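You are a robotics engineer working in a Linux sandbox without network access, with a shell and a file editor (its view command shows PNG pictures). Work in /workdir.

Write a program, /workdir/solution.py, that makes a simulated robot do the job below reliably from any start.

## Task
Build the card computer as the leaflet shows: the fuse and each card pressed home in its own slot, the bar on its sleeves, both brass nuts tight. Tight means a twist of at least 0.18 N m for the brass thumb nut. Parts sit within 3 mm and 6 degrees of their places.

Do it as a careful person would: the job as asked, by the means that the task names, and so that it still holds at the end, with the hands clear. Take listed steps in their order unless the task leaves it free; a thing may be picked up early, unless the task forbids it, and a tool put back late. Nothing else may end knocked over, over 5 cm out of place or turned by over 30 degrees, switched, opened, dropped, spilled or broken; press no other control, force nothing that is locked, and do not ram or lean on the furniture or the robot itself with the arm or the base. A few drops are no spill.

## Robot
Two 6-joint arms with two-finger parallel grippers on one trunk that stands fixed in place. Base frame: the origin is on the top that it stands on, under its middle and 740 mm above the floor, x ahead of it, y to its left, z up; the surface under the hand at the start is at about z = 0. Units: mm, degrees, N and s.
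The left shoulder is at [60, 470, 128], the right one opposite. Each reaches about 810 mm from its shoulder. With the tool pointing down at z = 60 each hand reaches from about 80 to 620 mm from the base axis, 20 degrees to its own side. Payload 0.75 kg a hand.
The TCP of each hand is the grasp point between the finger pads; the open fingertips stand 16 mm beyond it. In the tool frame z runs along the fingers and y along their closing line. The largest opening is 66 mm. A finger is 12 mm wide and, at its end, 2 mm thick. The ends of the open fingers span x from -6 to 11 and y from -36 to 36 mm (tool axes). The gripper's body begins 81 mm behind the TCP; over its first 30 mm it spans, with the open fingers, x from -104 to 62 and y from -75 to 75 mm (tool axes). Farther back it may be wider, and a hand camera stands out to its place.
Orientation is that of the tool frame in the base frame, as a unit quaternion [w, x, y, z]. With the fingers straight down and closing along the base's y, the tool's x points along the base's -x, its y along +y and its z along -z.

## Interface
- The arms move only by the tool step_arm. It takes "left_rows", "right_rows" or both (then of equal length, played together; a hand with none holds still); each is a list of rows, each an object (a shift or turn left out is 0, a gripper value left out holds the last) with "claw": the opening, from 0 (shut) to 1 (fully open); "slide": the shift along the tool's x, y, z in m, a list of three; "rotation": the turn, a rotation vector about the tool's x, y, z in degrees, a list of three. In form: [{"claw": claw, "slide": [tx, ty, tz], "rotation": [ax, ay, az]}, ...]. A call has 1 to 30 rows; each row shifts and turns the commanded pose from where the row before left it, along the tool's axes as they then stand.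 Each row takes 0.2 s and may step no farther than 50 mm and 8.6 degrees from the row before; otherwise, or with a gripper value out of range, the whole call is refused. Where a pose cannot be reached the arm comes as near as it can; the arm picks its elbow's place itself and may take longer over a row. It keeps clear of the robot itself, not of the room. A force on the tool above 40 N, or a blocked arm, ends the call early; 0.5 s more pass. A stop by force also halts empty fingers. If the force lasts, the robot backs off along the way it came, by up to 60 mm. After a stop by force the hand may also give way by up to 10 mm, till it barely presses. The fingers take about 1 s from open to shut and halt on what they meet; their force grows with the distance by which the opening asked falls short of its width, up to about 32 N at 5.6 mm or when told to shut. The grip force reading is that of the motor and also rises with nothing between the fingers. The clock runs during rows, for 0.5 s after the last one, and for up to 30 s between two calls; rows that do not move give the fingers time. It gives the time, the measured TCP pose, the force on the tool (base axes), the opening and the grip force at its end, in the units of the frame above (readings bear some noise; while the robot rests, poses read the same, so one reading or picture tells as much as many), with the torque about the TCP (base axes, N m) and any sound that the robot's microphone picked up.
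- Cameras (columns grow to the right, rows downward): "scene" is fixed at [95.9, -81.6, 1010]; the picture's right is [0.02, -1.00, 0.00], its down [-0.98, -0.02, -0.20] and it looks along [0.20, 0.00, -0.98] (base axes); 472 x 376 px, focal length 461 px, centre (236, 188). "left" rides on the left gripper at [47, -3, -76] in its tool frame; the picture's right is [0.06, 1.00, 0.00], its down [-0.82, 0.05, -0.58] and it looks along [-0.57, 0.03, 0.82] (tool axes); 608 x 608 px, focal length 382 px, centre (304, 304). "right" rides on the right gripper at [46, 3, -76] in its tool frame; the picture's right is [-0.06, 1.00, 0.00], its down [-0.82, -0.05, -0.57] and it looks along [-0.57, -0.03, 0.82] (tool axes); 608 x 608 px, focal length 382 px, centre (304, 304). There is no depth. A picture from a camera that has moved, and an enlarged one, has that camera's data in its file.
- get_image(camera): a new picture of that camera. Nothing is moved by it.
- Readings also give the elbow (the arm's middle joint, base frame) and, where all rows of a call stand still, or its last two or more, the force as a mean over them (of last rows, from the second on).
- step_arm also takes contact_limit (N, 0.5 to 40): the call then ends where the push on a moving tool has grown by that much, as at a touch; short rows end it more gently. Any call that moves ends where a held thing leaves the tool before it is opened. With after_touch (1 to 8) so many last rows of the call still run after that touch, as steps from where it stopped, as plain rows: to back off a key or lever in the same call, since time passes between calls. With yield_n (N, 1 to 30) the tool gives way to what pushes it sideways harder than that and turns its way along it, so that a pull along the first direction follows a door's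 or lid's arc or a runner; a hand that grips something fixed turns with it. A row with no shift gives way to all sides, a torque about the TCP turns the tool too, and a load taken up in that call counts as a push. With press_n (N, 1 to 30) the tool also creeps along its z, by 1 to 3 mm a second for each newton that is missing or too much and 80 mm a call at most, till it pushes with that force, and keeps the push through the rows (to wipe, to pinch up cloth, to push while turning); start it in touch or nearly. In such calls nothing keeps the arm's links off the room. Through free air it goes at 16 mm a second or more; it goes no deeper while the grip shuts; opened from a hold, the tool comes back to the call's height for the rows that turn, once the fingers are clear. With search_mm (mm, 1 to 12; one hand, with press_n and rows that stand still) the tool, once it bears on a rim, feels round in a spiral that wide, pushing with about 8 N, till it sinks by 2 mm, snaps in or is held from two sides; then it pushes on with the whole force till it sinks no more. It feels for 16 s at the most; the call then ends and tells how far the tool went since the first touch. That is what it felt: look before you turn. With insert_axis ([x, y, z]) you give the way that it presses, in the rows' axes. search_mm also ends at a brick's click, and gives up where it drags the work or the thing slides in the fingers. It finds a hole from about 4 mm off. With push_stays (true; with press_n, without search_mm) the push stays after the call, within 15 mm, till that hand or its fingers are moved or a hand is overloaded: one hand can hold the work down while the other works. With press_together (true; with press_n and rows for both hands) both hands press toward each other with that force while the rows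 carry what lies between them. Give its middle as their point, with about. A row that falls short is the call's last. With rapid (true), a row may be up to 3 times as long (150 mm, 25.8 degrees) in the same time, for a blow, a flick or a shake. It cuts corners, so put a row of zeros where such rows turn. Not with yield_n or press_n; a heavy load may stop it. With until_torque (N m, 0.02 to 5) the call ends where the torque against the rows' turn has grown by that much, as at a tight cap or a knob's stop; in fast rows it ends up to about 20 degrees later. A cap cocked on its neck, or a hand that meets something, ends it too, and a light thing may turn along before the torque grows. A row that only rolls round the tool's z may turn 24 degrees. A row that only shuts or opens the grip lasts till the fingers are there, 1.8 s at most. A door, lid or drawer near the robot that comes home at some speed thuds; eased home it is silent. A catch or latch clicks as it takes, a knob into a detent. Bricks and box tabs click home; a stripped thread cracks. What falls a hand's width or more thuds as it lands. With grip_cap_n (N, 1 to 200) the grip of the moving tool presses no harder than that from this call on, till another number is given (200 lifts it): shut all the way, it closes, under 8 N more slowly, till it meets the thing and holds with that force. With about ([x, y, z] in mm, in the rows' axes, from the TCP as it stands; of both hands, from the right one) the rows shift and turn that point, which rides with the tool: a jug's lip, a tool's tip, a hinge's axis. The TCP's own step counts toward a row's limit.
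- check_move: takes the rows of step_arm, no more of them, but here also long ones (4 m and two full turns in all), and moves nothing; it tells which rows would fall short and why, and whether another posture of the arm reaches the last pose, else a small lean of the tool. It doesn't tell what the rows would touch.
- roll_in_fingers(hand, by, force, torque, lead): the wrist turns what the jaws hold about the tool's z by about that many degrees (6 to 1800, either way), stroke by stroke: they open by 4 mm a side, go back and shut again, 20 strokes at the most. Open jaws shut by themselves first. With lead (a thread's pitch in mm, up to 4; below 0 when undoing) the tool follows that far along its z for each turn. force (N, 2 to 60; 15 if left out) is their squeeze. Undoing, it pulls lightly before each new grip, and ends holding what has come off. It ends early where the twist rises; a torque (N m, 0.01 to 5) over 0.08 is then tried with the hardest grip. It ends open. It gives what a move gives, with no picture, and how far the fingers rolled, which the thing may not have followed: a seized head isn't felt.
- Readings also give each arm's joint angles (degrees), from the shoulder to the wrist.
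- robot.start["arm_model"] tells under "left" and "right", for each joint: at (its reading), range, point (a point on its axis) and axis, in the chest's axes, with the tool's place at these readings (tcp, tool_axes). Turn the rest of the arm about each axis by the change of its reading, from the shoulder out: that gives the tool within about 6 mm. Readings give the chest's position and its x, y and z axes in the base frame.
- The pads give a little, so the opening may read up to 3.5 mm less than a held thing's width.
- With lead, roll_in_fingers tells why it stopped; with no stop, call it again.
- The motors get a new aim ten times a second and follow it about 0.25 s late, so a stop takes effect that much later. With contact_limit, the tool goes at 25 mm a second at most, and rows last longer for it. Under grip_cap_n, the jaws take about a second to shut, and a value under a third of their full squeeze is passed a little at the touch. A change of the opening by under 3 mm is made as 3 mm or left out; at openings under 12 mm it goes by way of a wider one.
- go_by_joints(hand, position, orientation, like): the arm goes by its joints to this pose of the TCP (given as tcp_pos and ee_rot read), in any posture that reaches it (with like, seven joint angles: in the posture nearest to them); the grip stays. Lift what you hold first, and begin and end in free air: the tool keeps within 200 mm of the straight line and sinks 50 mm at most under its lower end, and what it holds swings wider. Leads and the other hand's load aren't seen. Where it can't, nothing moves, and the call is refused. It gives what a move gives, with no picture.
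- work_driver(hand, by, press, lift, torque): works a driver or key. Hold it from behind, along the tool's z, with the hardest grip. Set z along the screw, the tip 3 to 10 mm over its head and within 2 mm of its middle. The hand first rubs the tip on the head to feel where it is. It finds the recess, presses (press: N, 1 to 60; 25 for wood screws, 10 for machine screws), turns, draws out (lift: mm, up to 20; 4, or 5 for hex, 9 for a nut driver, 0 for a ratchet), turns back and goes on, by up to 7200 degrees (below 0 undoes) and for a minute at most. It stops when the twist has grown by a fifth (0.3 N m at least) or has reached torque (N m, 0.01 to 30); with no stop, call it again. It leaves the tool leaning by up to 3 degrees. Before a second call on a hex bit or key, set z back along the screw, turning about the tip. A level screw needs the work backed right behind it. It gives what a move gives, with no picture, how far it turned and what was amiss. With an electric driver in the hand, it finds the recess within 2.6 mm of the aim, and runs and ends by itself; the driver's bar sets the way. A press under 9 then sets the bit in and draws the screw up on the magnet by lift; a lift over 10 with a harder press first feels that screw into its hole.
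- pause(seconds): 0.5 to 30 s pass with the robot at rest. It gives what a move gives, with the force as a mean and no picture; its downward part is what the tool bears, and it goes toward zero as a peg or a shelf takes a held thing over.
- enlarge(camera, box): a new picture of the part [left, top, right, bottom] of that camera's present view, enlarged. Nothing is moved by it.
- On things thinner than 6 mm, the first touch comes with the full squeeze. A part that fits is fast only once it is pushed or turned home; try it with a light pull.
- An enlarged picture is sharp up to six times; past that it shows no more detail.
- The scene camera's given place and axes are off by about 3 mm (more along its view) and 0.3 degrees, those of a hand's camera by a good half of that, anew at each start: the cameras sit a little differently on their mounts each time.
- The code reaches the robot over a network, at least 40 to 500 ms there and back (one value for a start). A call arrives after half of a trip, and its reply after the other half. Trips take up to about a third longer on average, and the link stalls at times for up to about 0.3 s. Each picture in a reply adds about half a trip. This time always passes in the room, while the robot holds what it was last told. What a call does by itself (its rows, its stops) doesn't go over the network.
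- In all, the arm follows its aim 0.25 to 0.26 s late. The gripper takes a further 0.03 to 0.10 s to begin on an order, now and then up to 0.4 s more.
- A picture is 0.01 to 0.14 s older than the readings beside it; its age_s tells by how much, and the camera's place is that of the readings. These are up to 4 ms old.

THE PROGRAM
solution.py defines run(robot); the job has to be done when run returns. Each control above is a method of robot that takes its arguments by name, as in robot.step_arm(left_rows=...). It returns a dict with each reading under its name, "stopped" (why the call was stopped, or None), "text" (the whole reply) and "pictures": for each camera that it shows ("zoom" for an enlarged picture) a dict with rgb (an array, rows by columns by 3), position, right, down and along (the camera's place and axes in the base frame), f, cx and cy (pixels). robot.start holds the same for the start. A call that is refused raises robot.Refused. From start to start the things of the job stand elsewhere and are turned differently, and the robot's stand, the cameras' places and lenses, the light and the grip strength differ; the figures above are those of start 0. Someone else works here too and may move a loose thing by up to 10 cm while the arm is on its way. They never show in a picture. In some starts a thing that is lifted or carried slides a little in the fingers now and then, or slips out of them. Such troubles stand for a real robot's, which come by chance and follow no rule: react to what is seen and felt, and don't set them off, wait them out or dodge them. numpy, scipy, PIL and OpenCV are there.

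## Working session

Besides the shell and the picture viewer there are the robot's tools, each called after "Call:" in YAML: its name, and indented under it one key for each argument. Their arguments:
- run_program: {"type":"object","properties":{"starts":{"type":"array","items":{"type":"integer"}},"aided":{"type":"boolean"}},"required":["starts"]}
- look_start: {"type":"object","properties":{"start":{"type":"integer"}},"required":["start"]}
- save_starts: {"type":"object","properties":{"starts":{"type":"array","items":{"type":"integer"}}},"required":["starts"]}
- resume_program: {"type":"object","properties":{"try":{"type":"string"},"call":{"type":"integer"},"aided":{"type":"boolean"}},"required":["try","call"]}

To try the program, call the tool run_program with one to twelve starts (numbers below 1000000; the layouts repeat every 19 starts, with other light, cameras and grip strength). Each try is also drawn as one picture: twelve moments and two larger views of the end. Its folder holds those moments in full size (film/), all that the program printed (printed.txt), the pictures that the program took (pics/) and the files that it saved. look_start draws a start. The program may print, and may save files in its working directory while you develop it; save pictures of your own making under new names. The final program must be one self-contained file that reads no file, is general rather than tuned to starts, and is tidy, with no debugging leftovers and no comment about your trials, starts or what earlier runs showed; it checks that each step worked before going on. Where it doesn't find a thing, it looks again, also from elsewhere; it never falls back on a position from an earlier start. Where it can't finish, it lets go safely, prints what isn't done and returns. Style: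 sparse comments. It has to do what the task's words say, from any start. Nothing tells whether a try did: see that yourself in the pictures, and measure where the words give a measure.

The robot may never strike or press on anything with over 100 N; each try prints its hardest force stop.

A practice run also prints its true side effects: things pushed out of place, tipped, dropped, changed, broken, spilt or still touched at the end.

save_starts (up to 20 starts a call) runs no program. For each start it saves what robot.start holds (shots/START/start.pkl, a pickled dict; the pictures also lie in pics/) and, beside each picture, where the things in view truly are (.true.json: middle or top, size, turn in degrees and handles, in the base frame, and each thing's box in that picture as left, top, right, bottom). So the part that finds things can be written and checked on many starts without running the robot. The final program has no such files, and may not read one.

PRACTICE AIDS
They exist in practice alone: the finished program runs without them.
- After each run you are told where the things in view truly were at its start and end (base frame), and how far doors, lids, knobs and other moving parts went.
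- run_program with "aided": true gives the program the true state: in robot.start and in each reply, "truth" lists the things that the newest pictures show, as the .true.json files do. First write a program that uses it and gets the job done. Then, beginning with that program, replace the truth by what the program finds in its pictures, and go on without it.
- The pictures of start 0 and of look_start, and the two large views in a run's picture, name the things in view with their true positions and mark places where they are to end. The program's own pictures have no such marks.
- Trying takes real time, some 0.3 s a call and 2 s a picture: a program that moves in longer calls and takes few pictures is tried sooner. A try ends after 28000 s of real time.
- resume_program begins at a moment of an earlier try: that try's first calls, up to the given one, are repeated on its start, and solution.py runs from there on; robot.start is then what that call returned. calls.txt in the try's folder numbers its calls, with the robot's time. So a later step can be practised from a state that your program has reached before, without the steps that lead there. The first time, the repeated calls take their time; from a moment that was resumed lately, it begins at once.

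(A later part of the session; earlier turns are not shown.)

View /tmp/m.jpg

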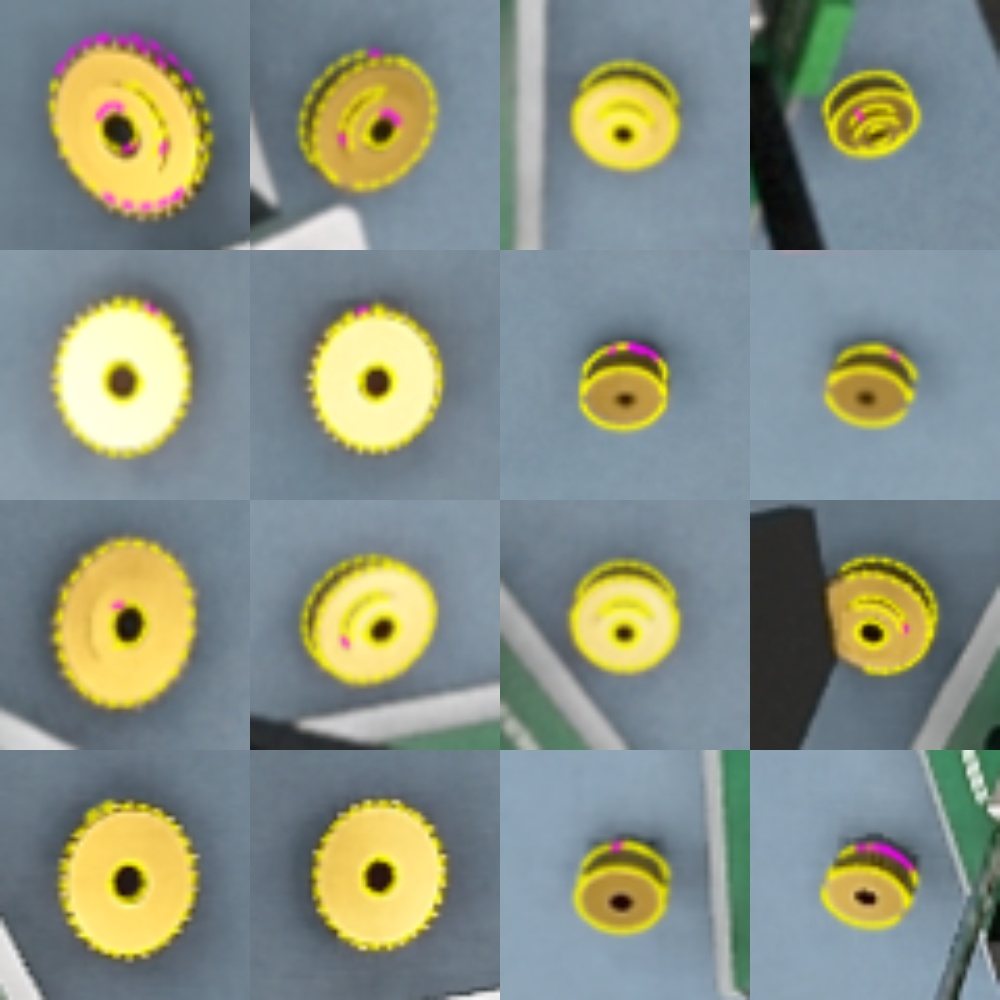

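```bash
cd /workdir; ls; wc -l src/*; cat dev/build.sh; ls dev; ls -d runs/* 2>/dev/null | tail -5
```

```text
__pycache__
dev
pics
runs
shots
solution.py
src
start0
  175 src/a_geom.py
  233 src/b_parts.py
  321 src/c_vision.py
  365 src/d_arm.py
  172 src/e_bench.py
  565 src/f_job.py
 1831 total
#!/bin/bash
# build.sh [extra files] : concatenates src/*.py (minus z_*) and extras into solution.py
cd /workdir; cat src/*.py "$@" > solution.py; python3 -m py_compile solution.py
b2.py
base0.py
benches.pkl
board1.pkl
board2.pkl
board_fit.py
boards.pkl
build.sh
cal15.pkl
cal4.pkl
cal7.pkl
coarse.py
col.py
cover.py
e1.py
e10.py
e11.py
e12.py
e13.py
e14.py
e15.py
e16.py
e17.py
e18.py
e19.py
e2.py
e3.py
e4.py
e5.py
e6.py
e7.py
e8.py
e9.py
fit.py
full.py
k1.py
k10.py
k2.py
k3.py
k4.py
k5.py
k6.py
k7.py
k8.py
k9.py
last.sh
layouts.pkl
lg.sh
lib.py
m5.py
m_finger.py
m_parts.py
m_parts2.py
m_parts3.py
m_parts4.py
measure.py
mos.py
mp.py
r6.py
r6b.py
reach.py
sfm.py
show.py
sm.sh
sub.py
t1.py
t10.py
t11.py
t12.py
t13.py
t14.py
t15.py
t16.py
t17.py
t18.py
t19.py
t2.py
t20.py
t21.py
t22.py
t23.py
t24.py
t25.py
t26.py
t27.py
t28.py
t3.py
t4.py
t5.py
t6.py
t7.pkl
t7.py
t8.py
t9.py
trace.py
v1.py
v2.py
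views12.pkl
views6.py
runs/043_start3
runs/043_start4
runs/043_start5
runs/043_start7
runs/043_start9
```

```bash
cd /workdir; cat src/a_geom* src/b_parts*
```

```text
"""Builds the card computer: cards, fuse, sleeves, bar and nuts, in the leaflet's order.

All poses are 4x4 matrices in the frame of the computer's base plate (mm, degrees): x runs from the
processor slot to the serial slot and z = 0 is the bench. The hand cameras are located by fitting
edge models to their pictures, and the same fits keep correcting the arms' readings.
"""
import collections
import contextlib
import functools
import itertools

import cv2
import numpy as np
from numpy.linalg import inv, norm
from scipy.linalg import block_diag
from scipy.spatial import ConvexHull
from scipy.spatial.transform import Rotation

UP = np.array([0.0, 0.0, 1.0])


class Trouble(Exception):
    pass


# ---------------------------------------------------------------- poses

def frame(x=0.0, y=0.0, z=0.0, rx=0.0, ry=0.0, rz=0.0):
    T = np.eye(4)
    T[:3, :3] = cv2.Rodrigues(np.radians([rx, ry, rz]))[0]
    T[:3, 3] = x, y, z
    return T


def with_axes(point, axes):
    T = frame(*point)
    T[:3, :3] = Rotation.from_matrix(np.transpose(axes)).as_matrix()
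    return T


def turn_of(R):
    return Rotation.from_matrix(R[:3, :3]).as_rotvec(degrees=True)


def gap(A, B):
    """Shift and turn that take pose A to pose B."""
    return np.r_[B[:3, 3] - A[:3, 3], turn_of(B[:3, :3] @ A[:3, :3].T)]


def moved(T, change):
    out = frame(0, 0, 0, *np.r_[change, 0, 0, 0][3:6]) @ T
    out[:3, 3] = T[:3, 3] + change[:3]
    return out


def raised(T, dz):
    return moved(T, [0, 0, dz])


def line(start, end, step, turn=6.0):
    change = gap(start, end)
    count = int(max(1, np.ceil(norm(change[:3]) / step), np.ceil(norm(change[3:]) / turn)))
    return [moved(start, change * (i + 1) / count) for i in range(count)]


def apply(T, points):
    return np.asarray(points, float) @ T[:3, :3].T + T[:3, 3]


def near(A, B, points, within):
    """Whether the poses agree at the points, within so much sideways, in height and in angle."""
    miss = apply(B, points) - apply(A, points)
    return all(np.less([norm(miss[:, :2], axis=1).max(), abs(miss[:, 2]).max(), norm(gap(A, B)[3:])], within))


def heading(T):
    return np.degrees(np.arctan2(T[1, 0], T[0, 0]))


def lean(T):
    return np.degrees(np.arccos(np.clip(T[2, 2], -1, 1)))


def unit(v):
    return v / (norm(v, axis=-1, keepdims=True) + 1e-12)


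def angle_about(axis, a, b):
    return np.degrees(np.arctan2(np.linalg.det([axis, a, b]), a @ b - (a @ axis) * (b @ axis)))


def hand_pose(point, yaw, tilt=0.0):
    """Fingers down, camera facing yaw; a tilt swings the fingers forward about their closing line."""
    return frame(*point, rz=yaw) @ frame(ry=180) @ frame(ry=-tilt)


# ---------------------------------------------------------------- solid models

class Piece:
    """A convex solid of one colour. Edges of a plain piece are not looked for."""

    def __init__(self, points, colour, plain=False):
        self.points = np.array(points, float)
        self.colour = colour
        hull = ConvexHull(self.points)
        faces = hull.equations
        self.triangles = self.points[hull.simplices]
        self.planes = np.unique(faces.round(4) + 0.0, axis=0)
        self.edges = []
        for i, around in enumerate([] if plain else hull.neighbors):
            for k, j in enumerate(around):
                if j > i and faces[i, :3] @ faces[j, :3] < 0.9999:
                    ends = self.points[np.delete(hull.simplices[i], k)]
                    self.edges.append(np.vstack([ends, faces[i, :3], faces[j, :3]]))

    def surface(self, spacing):
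        points = []
        for corners in self.triangles:
            n = int(norm(corners - np.roll(corners, 1, 0), axis=1).max() / spacing * 1.3) + 1
            points.append(np.array([(i, j, n - i - j) for i in range(n + 1) for j in range(n + 1 - i)]) / n @ corners)
        points = np.vstack([self.points] + points)
        return np.vstack([self.points, points[np.unique((points / spacing).round(), axis=0, return_index=True)[1]]])

    def speckle(self, count):
        """Points strewn evenly over the surface, and the normals there."""
        a, b, c = self.triangles.transpose(1, 0, 2)
        normals, random = np.cross(b - a, c - a), np.random.default_rng(0)
        normals *= np.sign(((a - self.points.mean(0)) * normals).sum(1))[:, None]
        share = np.cumsum(norm(normals, axis=1))
        chosen = np.searchsorted(share, (np.arange(count) + 0.5) / count * share[-1])
        return (random.dirichlet([1, 1, 1], count)[:, None] @ self.triangles[chosen])[:, 0], unit(normals[chosen])


def box(xs, ys, zs, colour, plain=False):
    return Piece(list(itertools.product(xs, ys, zs)), colour, plain)


def bevelled(xs, ys, zs, bevel, colour):
    corners = box(xs, ys, zs, colour, True).points
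    inward = bevel * np.sign(corners.mean(0) - corners)
    return Piece(np.vstack([corners + inward * (1 - axis) for axis in np.eye(3)]), colour)


def cylinder(x, y, radius, zs, colour, plain=False, sides=24):
    a = np.linspace(0, 2 * np.pi, sides, endpoint=False)
    r = radius * 2 / (1 + np.cos(np.pi / sides))
    return Piece([(x + r * np.cos(t), y + r * np.sin(t), z) for t in a for z in zs], colour, plain)


class Shape:
    def __init__(self, pieces):
        self.pieces = pieces
        self.points = np.vstack([p.points for p in pieces])
        self.planes = np.vstack([p.planes for p in pieces]).astype(np.float32)
        counts = [len(p.planes) for p in pieces]
        self.first = np.cumsum([0] + counts[:-1])
        self.owner = np.repeat(np.arange(len(pieces)), counts)
        self.colours = np.array([p.colour for p in pieces], float)
        self.edges = np.array([e for p in pieces for e in p.edges]).reshape(-1, 4, 3)

    def cast(self, pose, origin, rays):
        """Distance to the solid along each ray, and the shaded colour there."""
        back = inv(pose)
        slope = (rays @ back[:3, :3].T).astype(np.float32) @ self.planes[:, :3].T
        slope[np.abs(slope) < 1e-7] = 1e-7
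        t = -(self.planes @ np.r_[apply(back, origin), 1]).astype(np.float32) / slope
        entering = np.where(slope < 0, t, -np.inf)
        enter = np.maximum.reduceat(entering, self.first, axis=1)
        leave = np.minimum.reduceat(np.where(slope > 0, t, np.inf), self.first, axis=1)
        enter[(enter > leave) | (enter < 0)] = np.inf
        piece = enter.argmin(1)
        face = np.where(self.owner == piece[:, None], entering, -np.inf).argmax(1)
        shade = 0.62 + 0.38 * (self.planes[face, :3] @ pose[2, :3])
        return enter.min(1), self.colours[piece] * shade[:, None]


# ---------------------------------------------------------------- the parts

BENCH, STEEL, GREEN, DARK, CREAM = (101, 120, 135), (180, 182, 184), (35, 100, 60), (42, 41, 41), (205, 203, 190)
BRASS, FUSE_GREEN = (205, 155, 35), (40, 150, 50)
BACKDROPS = np.array([BENCH, (100, 55, 68), (235, 232, 222)])
CARD_COLOURS = {"processor": (190, 50, 50), "memory": (45, 85, 160), "program": (180, 140, 30),
                "video": (205, 203, 190), "sound": (100, 60, 155), "serial": (220, 115, 40)}
SLOT_X = {name: 32.0 * (i - 2.5) for i, name in enumerate(CARD_COLOURS)}
ROD_X, ROD_TOP, BOARD_TOP, GUIDE_TOP = 112.0, 109.5, 9.5, 52.0
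SOCKET = np.array([-112.05, -42.1, 26.2])
TWIST = 0.32        # N m as read: the 0.18 asked for, the wrist's friction and a margin

# Hue, saturation and value ranges, after white balance on the bench.
TINTS = {"bench": ((188, 222), (0.13, 0.42), (45, 200)), "pink": ((325, 372), (0.18, 0.62), (45, 256)),
         "processor": ((350, 372), (0.55, 1), (70, 256)), "memory": ((208, 232), (0.46, 1), (60, 256)),
         "program": ((34, 62), (0.42, 1), (70, 256)), "video": ((0, 360), (0, 0.2), (135, 256)),
         "sound": ((252, 292), (0.3, 1), (55, 256)), "serial": ((13, 32), (0.52, 1), (80, 256)),
         "brass": ((30, 70), (0.16, 1), (70, 256)), "fuse": ((100, 140), (0.35, 1), (85, 256)),
         "steel": ((0, 360), (0, 0.15), (85, 256)), "black": ((0, 360), (0, 1), (0, 48)), "green": ((115, 172), (0.25, 1), (20, 190))}


def board_pieces():
    pieces = [box((-131.6, 131.6), (-71.6, 71.6), (0, 3), STEEL), box((-126, 126), (-60.1, 60.1), (7.9, BOARD_TOP), GREEN),
              box(SOCKET[0] + np.array([-5.9, 5.9]), SOCKET[1] + np.array([-16.8, 16.8]), (BOARD_TOP, SOCKET[2]), DARK)]
    for name, x in SLOT_X.items():
        pieces += [box((x - 4.85, x + 4.85), (-31.5, 42.2), (BOARD_TOP, 20.6), DARK),
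                   box((x - 13.3, x - 4.85), (-23.8, 33.9), (BOARD_TOP, 20), CARD_COLOURS[name])]
    slots = list(SLOT_X.values())
    for s in (-1, 1):
        pieces.append(box((-92, 92), (51.5 * s, 55.1 * s), (BOARD_TOP, GUIDE_TOP), CREAM))
        pieces += [box((x - 1.1, x + 1.1), (46.7 * s, 51.5 * s), (BOARD_TOP, GUIDE_TOP - 5), (70, 70, 65), True) for x in slots]
        for a, b in zip([-93.1] + slots, slots + [93.1]):
            top = [(a + (3.1 if a > -90 else 1.1), GUIDE_TOP), (b - (3.1 if b < 90 else 1.1), GUIDE_TOP)]
            outline = top + [(x, z) for x in (a + 1.1, b - 1.1) for z in (BOARD_TOP, GUIDE_TOP - 4)]
            pieces.append(Piece([(x, y * s, z) for x, z in outline for y in (46.5, 51.5)], CREAM))
        pieces.append(cylinder(ROD_X * s, 0, 3, (BOARD_TOP, ROD_TOP), (130, 135, 130), True, 8))
    return pieces


def both_fingers(points, width):
    return [np.array(points) * [1, s, 1] + [0, s * width / 2, 0] for s in (-1, 1)]


def finger_outline(width):
    """The fingers as their own camera sees them, with only their three sharp outlines as edges."""
    corners = [(-1.6, 0, 15.75), (7.55, 0, 15.75), (-21.75, 5.6, -40), (7.55, 4.65, 15.75), (15.05, 19.1, -20),
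               (15.05, 3.6, -20), (-21.75, 27, -40), (-1.6, 4.65, 15.75)]
    fingers = both_fingers(corners, width)
    shape = Shape([Piece(p, DARK, True) for p in fingers])
    shape.edges = np.array([[p[a], p[b], (0.6, 0, -0.8), (-0.6, 0, 0.8)] for p in fingers for a, b in ((0, 1), (0, 2), (3, 4))])
    return shape


def finger_blind(width):
    """A generous hull of both fingers."""
    blade = [(x, y, 17) for x in (-2.5, 9) for y in (-0.8, 5)] + [(17, 3, -20), (17, 22, -20), (-30, 6, -60), (-30, 36, -60)]
    knuckle = [(x, y, z) for x, z in ((17, -20), (25, -28), (29, -42), (20, -66), (-30, -66)) for y in (5, 40)]
    return Shape([Piece(p, DARK, True) for part in (blade, knuckle) for p in both_fingers(part, width)])


def hand_pieces(width):
    """Hulls of the fingers, their rail, the two cameras and the wrist."""
    blade = [(x, y, 15.75) for x in (-1.6, 7.6) for y in (0, 2.5)] + [(x, y, -20) for x in (-15, 16) for y in (3, 17)]
    knuckle = [(x, y, z) for xs, ys, z in (((-15, 16), (3, 17), -20), ((-28, 31), (4, 27), -48), ((-29, 30), (4, 28), -81))
               for x in xs for y in ys]
    rail = [(x * i, y * j, z) for x, y in ((22, 76), (35, 42)) for i in (-1, 1) for j in (-1, 1) for z in (-81, -108)]
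    return ([Piece(p, DARK, True) for part in (blade, knuckle) for p in both_fingers(part, width)]
            + [Piece(rail, DARK, True), box((20, 63), (-11, 11), (-101, -78), DARK, True),
               box((-119, -35), (-24, 24), (-145, -93), DARK, True), box((-42, 42), (-42, 42), (-240, -108), DARK, True)])


class Grip:
    """A way to hold a part: the point between the fingertips, the hand's direction, and the width there."""

    def __init__(self, point, yaw, tilt, width=0.0, room=0.0, cost=0.0, pad=(3, 0, 11), axes=np.eye(4)):
        self.pose = axes @ hand_pose(point, yaw, tilt) @ inv(frame(*pad))
        self.width, self.opening, self.cost = width, width + room, cost


def upright_grips(height, yaws, tilts, width, room):
    """Grips from above. The camera sees best when the fingers are swung back a little."""
    return [Grip((0, 0, height), yaw, tilt, width, room, abs(tilt + 10) / 25 + max(tilt, 0) / 12) for yaw in yaws for tilt in tilts]


def flat_grips(points, yaws, tilts, width, room, cost=0.0):
    """Grips on a part that lies on either face. A point is x, y and the fingertips' depth below the part's middle."""
    return [Grip((x, y, 6.6 * np.cos(np.radians(abs(tilt) - 45)) - depth), yaw, tilt, width, room, cost + abs(tilt) / 60,
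                 axes=frame(rz=face) @ frame(ry=90)) for face in (0, 180) for x, y, depth in points for yaw in yaws for tilt in tilts]


def pushes(point, yaws):
    """Ways to press on a point with the shut fingers."""
    return [Grip(point, yaw, tilt, cost=abs(tilt) / 8, pad=(3 + 4.6 * np.sign(tilt), 0, 15.75)) for yaw in yaws for tilt in range(-40, 41, 5)]


class Part:
    """Something to be fitted. Its frame is at its foot, and its first pieces are those that its tints show.

    entry is the height over its place at which it first meets it, and catch the one from which it may be let go.
    """

    twins = [frame()]           # turns that leave it the same
    flips = [frame()]           # and those that do so end for end
    lookalikes = []             # turns that are easily mistaken for it
    mixups = []                 # more of these, once it has fallen
    spread = [6, 6, 1.2, 0.3, 1, 6]
    play = [0.3, 0.3, 4, 0.2, 0.2, 0.1]     # how its pose may vary, once it is in its place
    tips = [(0, 0, 0)]          # what has to meet its place
    pull = 15.0                 # lift that frees it from its holder
    feel, firm = 8.0, 8.0       # the push with which it seeks its place, and the one once it is well in
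    sway = 0.0                  # how much it matters that the other camera sees it swing in the fingers
    least = 0.7                 # share of its edges that a picture has to show
    span = 170.0
    awkward = np.inf            # cost of a grip from which it pays to set the part down elsewhere first
    home = 2.2                  # height over its place that counts as there
    spares = []                 # ways in which it may be set down on the bare bench
    tumbles = []                # lists of further ways, which lead to those
    rough_grips = []            # good enough only to take it there
    presses, moves = [], 0
    loose = False               # whether it may lie anyhow

    def __init__(self, name, tints, pieces, goal):
        self.name, self.tints, self.shape, self.goal = name, tints, Shape(pieces), goal
        self.extent = 0.15 + np.ptp(pieces[0].points, axis=0) / 150
        self.centre, self.tip = pieces[0].points.mean(0), np.mean(self.tips, axis=0)
        self.focus = (self.centre + self.tip) / 2
        self.surface = np.vstack([piece.surface(6) for piece in pieces])
        self.pose = self.held = self.plan = None
        self.done, self.failed, self.last = False, [], np.zeros(3)

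    def place(self):
        return apply(self.pose, self.centre)

    def height(self):
        return self.pose[2, 3] - self.goal[2, 3]

    def righted(self):
        """The pose in which the fingers are to take it."""
        return self.pose

    def levelled(self, pose):
        """The same pose; if the part is round and lies over, it is spun so that its y axis is level."""
        if len(self.twins) < 3 or abs(pose[2, 2]) > 0.98:
            return pose
        return pose @ frame(rz=np.degrees(np.arctan2(pose[2, 1], pose[2, 0])))

    def entered(self):
        """Whether it is in line with its place and partly or wholly in."""
        return any(near(self.pose, self.goal @ twin, self.tips, (3.5, self.entry, 12)) for twin in self.twins)

    def in_hand(self):
        return self.held is not None and self.plan.arm.width() > self.plan.grip.width - 5


class Card(Part):
    pull, entry, catch, feel, firm, least, span = 45.0, 30.5, 9.0, 10.0, 22.0, 0.5, 240.0
    tips, play = [(0, -50, 8), (0, 50, 8)], [0.7, 1, 4, 1.5, 1, 0.5]
    restings = [frame(z=6, rz=a) @ frame(ry=-2) for a in range(-90, 90, 10)]
    spares, mixups = [frame(z=1, rz=a) @ frame(ry=b) for a in range(0, 360, 30) for b in (-85, 85)], [frame(rz=180)]
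    grips = upright_grips(66, (-90, 90), range(-40, 46, 5), 12, 11) + flat_grips([(-69, 0, 5.5)], (0, 180), range(-60, 61, 5), 50, 15, 12.0)
    presses = pushes((0, 3, 76), (-90, 90))

    def __init__(self, name):
        pieces = [bevelled((-6, 6), (-25, 25), (58, 76), 1.3, CARD_COLOURS[name]), box((-0.8, 0.8), (-50, 50), (8, 61.8), GREEN),
                  box((-0.8, 0.8), (-25, 34), (0, 8), (150, 115, 40))]
        super().__init__(f"{name} card", [name, "green"], pieces, frame(SLOT_X[name], 0, 13.8))

    def righted(self):
        """Upright: held at the lean with which it rests in a groove, it could jam there and lift the holder."""
        return frame(*apply(self.pose, 15 * UP), rz=heading(self.pose)) @ frame(z=-15) if lean(self.pose) < 6 else self.pose


class Fuse(Part):
    entry, catch, feel, firm, awkward = 12.2, 9.5, 10.0, 22.0, 10.0
    tips, play = [(0, -8.5, -12), (0, 8.5, -12)], [0.7, 0.7, 4, 1.5, 1.5, 0.7]
    twins = [frame(), frame(rz=180)]
    spares = restings = [frame(z=4.4, rz=a) @ frame(ry=90) for a in range(0, 360, 15)]
    spread, lookalikes = [1.8, 5, 5, 9, 9, 9], [frame(z=20.8, rx=180)]
    grips = (flat_grips([(-11, 0, 3.2)], (0, 180), range(-55, 56, 5), 29, 12)
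             + flat_grips([(-4.3, y, 3.2) for y in (-8.5, 8.5)], (-90, 90), range(-30, 41, 10), 33, 12, 1.0))
    rough_grips = (flat_grips([(x, 0, 3.2) for x in (-6, -16)], (0, 180), range(-30, 31, 10), 29, 12, 2.0)
                   + flat_grips([(x, 0, 3.2) for x in (-6, -16)], (-15, 15, 165, 195), range(-30, 31, 10), 30, 11, 5.0))
    presses = pushes((0, 0, 20.8), range(0, 360, 90))

    def __init__(self):
        pieces = [box((-4.1, 4.1), (-14.5, 14.5), (0, 20.8), FUSE_GREEN)]
        pieces += [box((-0.4, 0.4), (4.5 * s, 12.4 * s), (-12.1, 0), STEEL) for s in (-1, 1)]
        super().__init__("fuse", ["fuse"], pieces, frame(*SOCKET))


class Sleeve(Part):
    pull, entry, catch, feel, firm, sway, awkward, home = 32.0, 100.0, 45.0, 6.0, 14.0, 4.0, 26.0, 4.0
    twins, flips = [frame(rz=a) for a in range(0, 360, 15)], [frame(), frame(z=81, rx=180)]
    restings, spares, tumbles = [frame(z=6)], [frame()], [[frame(z=6.85, rz=a) @ frame(ry=90) for a in range(0, 360, 30)]]
    spread = [6, 6, 1.2, 0.5, 0.5, 0.01]
    grips = upright_grips(66, range(0, 360, 15), range(-50, 61, 10), 14, 18)
    rough_grips = flat_grips([(x, 0, 6.3) for x in (-15, -40, -66)], (0, 180), range(-30, 31, 15), 14, 14, 6.0)

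    def __init__(self, x):
        pieces = [cylinder(0, 0, 6.85, (0, 81), (25, 25, 25)), cylinder(0, 0, 6.8, (80.9, 81.03), (80, 80, 80), True),
                  cylinder(0, 0, 3.65, (-0.06, 81.06), (10, 10, 10), sides=10)]
        super().__init__("sleeve", ["black"], pieces, frame(x, 0, BOARD_TOP))


class Bar(Part):
    entry, catch, feel, span = 19.0, 3.0, 6.0, 220.0
    tips = [(-ROD_X, 0, 0), (ROD_X, 0, 0)]
    twins, flips = [frame(), frame(rz=180)], [frame(), frame(z=8, rx=180)]
    restings = [frame(z=14, rz=a) for a in range(-90, 90, 2)]
    spread = [12, 6, 1.5, 0.5, 0.3, 4]
    grips = upright_grips(4.5, (0, 180), range(-20, 31, 10), 20, 16)

    def __init__(self):
        pieces = [box((-124, 124), (-10, 10), (0, 8), STEEL)] + [cylinder(x, 0, 3.3, (-0.02, 8.02), DARK, sides=10) for x in (-ROD_X, ROD_X)]
        super().__init__("bar", ["steel"], pieces, frame(0, 0, BOARD_TOP + 81))


class Nut(Part):
    entry, catch, feel, firm, awkward = 11.0, 7.5, 5.0, 6.0, 16.0
    twins = [frame(rz=a) for a in range(0, 360, 15)]
    restings = spares = [frame()]
    mixups = [frame(z=13, rx=180), frame(z=18, rx=180)]
    tumbles = [[frame(z=11.9, rz=a) @ frame(ry=90) for a in range(0, 360, 30)], mixups[:1]]
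    spread = [6, 6, 1.2, 0.5, 0.5, 0.01]
    grips = [Grip((0, 0, 9), yaw, 0, 24.6, 16, pad=(0, 0, 10)) for yaw in range(0, 360, 15)]
    rough_grips = [Grip((0, 0, 9 if tilt <= 90 else 7), yaw, tilt, 24.6, 16, abs((tilt + 90) % 180 - 90) / 25)
                   for yaw in range(0, 360, 15) for tilt in (-45, -37, -20, 20, 52, 90, 142, 160, 180, 205, 232)]

    def __init__(self, x):
        pieces = [cylinder(0, 0, 11.9, (5, 13), BRASS), cylinder(0, 0, 6.5, (0, 5), BRASS, sides=16),
                  cylinder(0, 0, 3.1, (-0.03, 13.03), DARK, sides=10)]
        super().__init__("nut", ["brass"], pieces, frame(x, 0, BOARD_TOP + 89))
```

```bash
cd /workdir; cat src/c_vision*
```

```text
# ---------------------------------------------------------------- fitting models to pictures

class View:
    """A picture, the camera's pose, and the solids that hide part of it."""

    def __init__(self, picture, pose, blinds=(), gains=1.0):
        self.rgb = np.clip(picture["rgb"] * gains, 0, 255).astype(np.uint8)
        self.tones = cv2.GaussianBlur(16 * np.sqrt(self.rgb.astype(np.float32)), (0, 0), 0.9)
        self.f = picture["f"]
        self.centre = np.array([picture["cx"], picture["cy"]]) - 0.5
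        self.size = np.array(self.rgb.shape[1::-1])
        self.pose = pose
        self.blinds = list(blinds)

    def project(self, points):
        local = apply(inv(self.pose), points)
        depth = np.maximum(local[..., 2], 1e-3)
        return local[..., :2] / depth[..., None] * self.f + self.centre, depth

    def rays(self, pixels):
        flat = (pixels - self.centre) / self.f
        return unit(np.c_[flat, np.ones(len(flat))]) @ self.pose[:3, :3].T

    def shows(self, points, margin=4):
        pixels, depth = self.project(points)
        inside = (depth > 15) & (pixels > margin).all(1) & (pixels < self.size - margin).all(1)
        for shape, place in self.blinds:
            sight = apply(inv(self.pose), points[inside])
            hit = shape.cast(place, np.zeros(3), unit(sight))[0]
            inside[inside] = hit > norm(sight, axis=1)
        return inside

    def render(self, scene, pixels):
        rays = self.rays(pixels)
        distance = np.full(len(rays), np.inf)
        colour = np.tile(np.array(BENCH, float), (len(rays), 1))
        for shape, pose in scene:
            d, c = shape.cast(pose, self.pose[:3, 3], rays)
            nearer = d < distance
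            distance[nearer], colour[nearer] = d[nearer], c[nearer]
        return distance, colour

    def sample(self, image, pixels):
        pixels = pixels.astype(np.float32)
        return cv2.remap(image, pixels[..., 0], pixels[..., 1], cv2.INTER_LINEAR, borderMode=cv2.BORDER_REPLICATE)

    def mask(self, tint):
        return tinted(self.rgb, *TINTS[tint])

    def blobs(self, tint):
        """Convex outlines of the patches of a tint."""
        mask, found = self.mask(tint), []
        for closing, opening in ((3, 1), (3, 5), (11, 3)):
            patches = cv2.morphologyEx(mask, cv2.MORPH_CLOSE, np.ones((closing, closing)))
            patches = cv2.morphologyEx(patches, cv2.MORPH_OPEN, np.ones((opening, opening)))
            contours = cv2.findContours(patches, cv2.RETR_LIST, cv2.CHAIN_APPROX_SIMPLE)[0]
            hulls = [outline(c[:, 0]) for c in contours if cv2.contourArea(c, True) < -25]
            found += [h for h in hulls if all(overlap(h, other) < 0.8 for other in found)]
        return found

    def at_height(self, pixel, z):
        ray = self.rays(np.array([pixel]))[0]
        return self.pose[:3, 3] + ray * (z - self.pose[2, 3]) / min(ray[2], -0.05)


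def tinted(rgb, hues, saturations, values, blur=0.7):
    hue, saturation, value = cv2.split(cv2.cvtColor(cv2.GaussianBlur(rgb, (0, 0), blur).astype(np.float32), cv2.COLOR_RGB2HSV))
    return (((hue - hues[0]) % 360 <= hues[1] - hues[0]) & (saturation >= saturations[0]) & (saturation <= saturations[1])
            & (value >= values[0]) & (value <= values[1])).astype(np.uint8)


def white_balance(pictures):
    """Channel gains that give the bench its usual colour."""
    bench = np.vstack([p["rgb"][tinted(p["rgb"], (180, 235), (0.1, 0.5), (60, 220)) > 0] for p in pictures])
    return BENCH / np.median(bench, axis=0) if len(bench) > 5000 else np.ones(3)


def outline(pixels):
    return cv2.convexHull(np.float32(pixels))[:, 0]


def middle(hull):
    m = cv2.moments(hull)
    return np.array([m["m10"], m["m01"]]) / m["m00"] if m["m00"] > 1 else hull.mean(0)


def overlap(a, b):
    both = max(cv2.intersectConvexConvex(a, b)[0], 0)
    return both / max(cv2.contourArea(a) + cv2.contourArea(b) - both, both, 1)


def expected_edges(view, shape, pose, scene):
    """Points on the model's visible edges, with the colour steps that each may show."""
    eye = view.pose[:3, 3]
    a, b = apply(pose, shape.edges[:, 0]), apply(pose, shape.edges[:, 1])
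    normals = shape.edges[:, 2:] @ pose[:3, :3].T
    facing = (normals * (eye - a)[:, None]).sum(2) > 0
    crease = (normals[:, 0] * normals[:, 1]).sum(1) < 0.6
    usable = np.where(crease, facing.any(1), facing[:, 0] != facing[:, 1])
    span = norm(np.cross(b - a, unit(eye - a)), axis=1) * view.f / norm(eye - (a + b) / 2, axis=1)
    count = np.where(usable, np.minimum(np.round(span / 6 + 0.25), 40), 0).astype(int)
    edge = np.repeat(np.arange(len(a)), count)
    rank = np.arange(len(edge)) - np.repeat(np.cumsum(count) - count, count)
    along = 0.05 + 0.9 * (rank + 0.5) / count[edge]
    points = a[edge] + (b - a)[edge] * along[:, None]
    keep = view.shows(points)
    edge, along, points = edge[keep], along[keep], points[keep]
    pixels = view.project(points)[0]
    tangent = unit(view.project(points + 0.1 * unit(b - a)[edge])[0] - pixels)
    across = tangent[:, ::-1] * [-1, 1]
    distance, colour = view.render([(shape, pose)] + scene, np.vstack([pixels + 1.2 * across, pixels - 1.2 * across]))
    tones = 16 * np.sqrt(np.where(np.isinf(distance)[:, None, None], BACKDROPS, colour[:, None])).reshape(2, -1, len(BACKDROPS), 3)
    own = norm(points - eye, axis=1)
    step = tones[0] - tones[1]
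    step[points[:, 2] < 85, 2] = 0      # only raised things are seen against the leaflet
    keep = (distance.reshape(2, -1).min(0) > own - 2.5 - 0.015 * own) & (norm(step[:, 0], axis=1) > 24)
    return edge[keep], along[keep], points[keep], across[keep], unit(step[keep])


def edge_candidates(view, points, across, step, reach):
    """Offsets (px) and strengths of the best matching steps across each expected edge."""
    pixels, depth = view.project(points)
    limit = np.maximum(reach * view.f / depth, 2.5)
    half = min(int(limit.max()) + 3, 120)
    offsets = np.arange(-half, half + 1.0)
    line = pixels[:, None] + across[:, None] * offsets[:, None]
    side = across[:, None, ::-1] * [1.5, -1.5]
    profile = sum(view.sample(view.tones, line + k * side) for k in (-1, 0, 1)) / 3
    change = (profile[:, 2:] - profile[:, :-2]) / 2
    response = (change @ step.transpose(0, 2, 1)).max(2)
    left, mid, right = response[:, :-2], response[:, 1:-1], response[:, 2:]
    likeness = mid / (norm(change[:, 1:-1], axis=2) + 1e-6)
    peak = (mid >= left) & (mid > right) & (mid > 2.5) & (np.abs(offsets[2:-2]) < limit[:, None])
    strength = np.where(peak, likeness ** 2 * mid / (np.abs(mid) + 10), 0)
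    exact = offsets[2:-2] + np.where(peak, 0.5 * (left - right) / np.minimum(left - 2 * mid + right, -1e-6), 0)
    best = np.argsort(-strength, axis=1)[:, :5]
    return np.take_along_axis(exact, best, 1), np.take_along_axis(strength, best, 1)


VIEW_PLAY = [0.3, 0.3, 6.0]     # variance of a view's place, across and along its axis
SCATTERED = np.random.default_rng(0).normal(size=(500, 18)) * np.linspace(0.3, 1.4, 500)[:, None]


class Fit:
    def __init__(self, pose, score=0.0, count=0, information=None):
        self.pose, self.score, self.count, self.information = pose, score, count, information
        self.support = (score - 0.6) * count


def fit_model(shape, guess, views, scene, spread, pivot=None, reach=6.0):
    """Moves the model from the guess until its edges lie on those in the pictures.

    spread is the guess's standard deviation along and about the axes of the pivot, or its covariance.
    Several views may each be shifted a little to agree. The score is the share of the expected edges that were found.
    """
    pivot = guess if pivot is None else pivot
    spread = spread if np.ndim(spread) == 2 else np.diag(np.square(np.array(spread, float)))
    prior = inv(block_diag(spread, np.diag(VIEW_PLAY * len(views) if len(views) > 1 else [1e-6] * 3)))
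    x = np.zeros(len(prior))

    def posed(state, k=None):
        pose = pivot @ frame(*state[:6]) @ inv(pivot) @ guess
        return pose if k is None else moved(pose, views[k].pose[:3, :3] @ state[6 + 3 * k:9 + 3 * k])

    stages = [reach] + [r for r in (7.0, 3.0, 1.5) if r < 0.8 * reach] + [1.2]
    for stage, radius in enumerate(stages):
        rows = []
        for k, view in enumerate(views):
            pose = posed(x, k)
            edge, _, points, across, step = expected_edges(view, shape, pose, scene)
            if len(edge) < 3:
                continue
            pixels, depth = view.project(points)
            shifted = [view.project(apply(posed(x + d, k) @ inv(pose), points))[0] for d in 0.01 * np.eye(len(x))]
            slope = np.stack([((s - pixels) * across).sum(1) / 0.01 for s in shifted], 1)
            found, strength = edge_candidates(view, points, across, step, radius)
            scale = depth / view.f
            weight = 1 / ((0.6 * scale) ** 2 + (0.12 ** 2 + (0.35 * scale) ** 2) * np.bincount(edge)[edge])
            rows.append((slope * scale[:, None], found * scale[:, None], strength, scale, weight))
        if sum(len(r[0]) for r in rows) < 12:
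            return Fit(guess)
        J, found, strength, scale, weight = (np.concatenate(c) for c in zip(*rows))

        def support(dx, blur):
            miss = found - (J @ dx)[:, None]
            return strength * np.exp(-0.5 * (miss / np.maximum(blur, 0.8 * scale)[:, None]) ** 2)

        def merit(dx, blur):
            return support(dx, blur).max(1) @ np.sqrt(weight) * np.exp(-0.01 * (x + dx) @ prior @ (x + dx))

        def refined(dx):
            for blur in np.geomspace(radius / 4, radius / 9, 6):
                share = support(dx, blur)
                share /= share.sum(1, keepdims=True) + 0.08
                information = J.T @ (J * (share.sum(1) * weight)[:, None])
                dx = np.linalg.solve(information + prior, J.T @ ((share * found).sum(1) * weight) - prior @ x)
            return dx, information

        starts = [np.zeros(len(x))]
        if stage == 0:
            starts += sorted(SCATTERED[:, :len(x)] @ np.linalg.cholesky(inv(prior)).T, key=lambda d: -merit(d, radius / 7))[:12]
        dx, information = max(map(refined, starts), key=lambda r: merit(r[0], radius / 12))
        x = x + dx
    close = np.abs(found - (J @ dx)[:, None]) < np.maximum(0.45, 1.3 * scale)[:, None]
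    return Fit(posed(x), (close & (strength > 0.15)).any(1).mean(), len(J), information[:6, :6])


def board_guesses(view):
    """Poses of the board, the likeliest first, from pairs of its coloured slot labels."""
    labels = [(np.array([x - 9, 5, 20]), [view.at_height(middle(b), 20) for b in view.blobs(name)])
              for name, x in SLOT_X.items() if name != "video"]
    guesses = []
    for (a, seen_a), (b, seen_b) in itertools.combinations([l for l in labels if l[1]], 2):
        for p, q in itertools.product(seen_a, seen_b):
            scale = norm(q - p) / norm(b - a)
            if norm(b - a) > 60 and 0.8 < scale < 1.25:
                T = frame(*(p + q) / 2, rz=np.degrees(np.arctan2(*(q - p)[1::-1])))
                misses = [norm(seen - apply(T, scale * (c - (a + b) / 2)), axis=1).min() for c, seen in labels if seen]
                guesses.append((np.exp(-np.square(misses) / 100).sum(), T @ frame(*-(a + b) / 2)))
    best = [T for votes, T in sorted(guesses, key=lambda g: -g[0])[:2] if votes > 2.6]
    return [T @ frame(y=y) for T in best for y in (0, -18, 18)]


def part_guesses(part, view, scene):
    """Resting poses in which the part would cover a patch of its tint that the scene doesn't account for."""
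    guesses, body = [], part.shape.pieces[0].points
    for blob in view.blobs(part.tints[0]):
        centre, area, trials = middle(blob), cv2.contourArea(blob), []
        distance, colour = view.render(scene, centre[None])
        if tinted(colour[None], *TINTS[part.tints[0]]).any():
            continue
        behind = view.pose[2, 3] + distance[0] * view.rays(centre[None])[0, 2]
        for resting in part.restings:
            own = apply(resting, body.mean(0))
            floor = behind if own[2] < 10 and 0 < behind < BOARD_TOP + 1 else 0
            pose = moved(resting, view.at_height(centre, own[2] + floor) - own)
            hull = outline(view.project(apply(pose, body))[0])
            if resting is part.restings[0] and not 0.15 < area / max(cv2.contourArea(hull), 1) < 4:
                break
            trials.append((overlap(hull, blob), pose))
        trials.sort(key=lambda t: -t[0])
        kept = []
        for match, pose in trials:
            if match > max(0.4, 0.75 * trials[0][0]) and all(norm(gap(pose, T)[3:]) > 50 for _, T in kept):
                kept.append((match, pose))
        guesses += kept
    return guesses


class Evidence:
    """How far each pixel of a view speaks for each of a part's tints, given what the known scene explains or hides. Patches too wide for the part count little."""

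    STRIDE = 4

    def __init__(self, view, scene, part):
        columns, rows = np.meshgrid(*[np.arange(self.STRIDE / 2, size, self.STRIDE) for size in view.size])
        pixels = np.c_[columns.ravel(), rows.ravel()]
        rays = view.rays(pixels)
        distance, colour = view.render(scene, pixels)
        distance = np.minimum(distance, view.pose[2, 3] / np.maximum(-rays[:, 2], 1e-3)) * view.shows(view.pose[:3, 3] + 400 * rays, 0)
        self.view, self.free, self.gains = view, distance.reshape(rows.shape), []
        for tint, piece in zip(part.tints, part.shape.pieces):
            hues, saturations, values = TINTS[tint]
            lenient = hues, (0.8 * saturations[0], saturations[1]), (0.6 * values[0], values[1])
            shown, usual = [tinted(image, *lenient, blur) | (tint == "green") * tinted(image, *TINTS["black"], blur)
                            for image, blur in ((view.rgb, 0.7), (colour.reshape(*rows.shape, 3), 0.1))]
            usual = cv2.resize(cv2.dilate(usual, np.ones((2, 2))), tuple(view.size), interpolation=cv2.INTER_NEAREST)
            shown = cv2.morphologyEx(shown, cv2.MORPH_CLOSE, np.ones((5, 5)))
            wider = np.ones((int(2 * np.median(np.ptp(piece.points, axis=0))),) * 2)
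            usual |= cv2.dilate(cv2.morphologyEx(shown, cv2.MORPH_OPEN, wider), np.ones((15, 15)))
            self.gains.append(cv2.GaussianBlur(np.where(shown, np.where(usual, 0.15, 1.0), -0.6), (0, 0), 1.0))

    def votes(self, points, piece=0, normals=None):
        """The votes of points on a piece, each by the area that it shows."""
        pixels, depth = self.view.project(points)
        sight = self.view.pose[:3, 3] - points
        u, v = np.moveaxis(np.clip(pixels + 0.5, 0, self.view.size - 1).astype(int), -1, 0)
        seen = (np.abs(pixels - self.view.size / 2) < self.view.size / 2).all(-1)
        seen &= norm(sight, axis=-1) < self.free[v // self.STRIDE, u // self.STRIDE] + 3
        return self.gains[piece][v, u] * seen * (1 if normals is None else np.maximum((normals * unit(sight)).sum(-1), 0))


class Hunt:
    """Looks for a part in any attitude, by how its poses agree with the tints in all views and with the heights of the scene."""

    def __init__(self, part, views, scene, heights):
        self.part, self.heights = part, heights
        self.evidence = [Evidence(view, scene, part) for view in views]
        self.speckles = [piece.speckle(60) for piece in part.shape.pieces[:len(part.tints)]]

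    def scores(self, turns, middles):
        """For each view the agreement of each pose and, last, a penalty for sinking into things."""
        scores = 0.0
        for k, (points, normals) in enumerate(self.speckles):
            points, normals = (points - self.part.centre) @ turns.transpose(0, 2, 1) + middles[:, None], normals @ turns.transpose(0, 2, 1)
            sunk = np.clip(self.heights(points) - points[..., 2] - 1, 0, 4)
            scores += np.mean([e.votes(points, k, normals) for e in self.evidence] + [-sunk], axis=2)
        return scores

    def score(self, pose):
        return self.scores(pose[None, :3, :3], apply(pose, [self.part.centre]))[:, 0]

    def best_views(self, pose):
        return [self.evidence[k].view for k in np.argsort(-self.score(pose)[:-1])[:4]]

    def guesses(self, places, odds):
        """Poses grown from the likeliest places for the part's middle."""
        random, votes = np.random.default_rng(0), odds + sum(e.votes(places) for e in self.evidence)
        for _ in range(6):
            seed = places[votes.argmax()]
            votes[norm(places - seed, axis=1) < 16] = -np.inf
            turns, middles = Rotation.random(1000, random).as_matrix(), np.tile(seed, (1000, 1))
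            for size in np.geomspace(16, 1.5, 14):
                best = np.tile(np.argsort(-self.scores(turns, middles).sum(0))[:20], 20)
                jolt = random.normal(0, size, (400, 6)) * (random.random((400, 6)) < 0.5)
                jolt[:20], jolt[320:] = 0, np.eye(6)[random.integers(3, 6, 80)] * random.uniform(-180, 180, (80, 1))
                middles = middles[best] + (turns[best] @ (jolt[:, :3] * self.part.extent)[..., None])[..., 0]
                turns = turns[best] @ Rotation.from_rotvec(jolt[:, 3:], degrees=True).as_matrix()
            best = self.scores(turns, middles).sum(0).argmax()
            yield with_axes(middles[best], turns[best].T) @ frame(*-self.part.centre)
```

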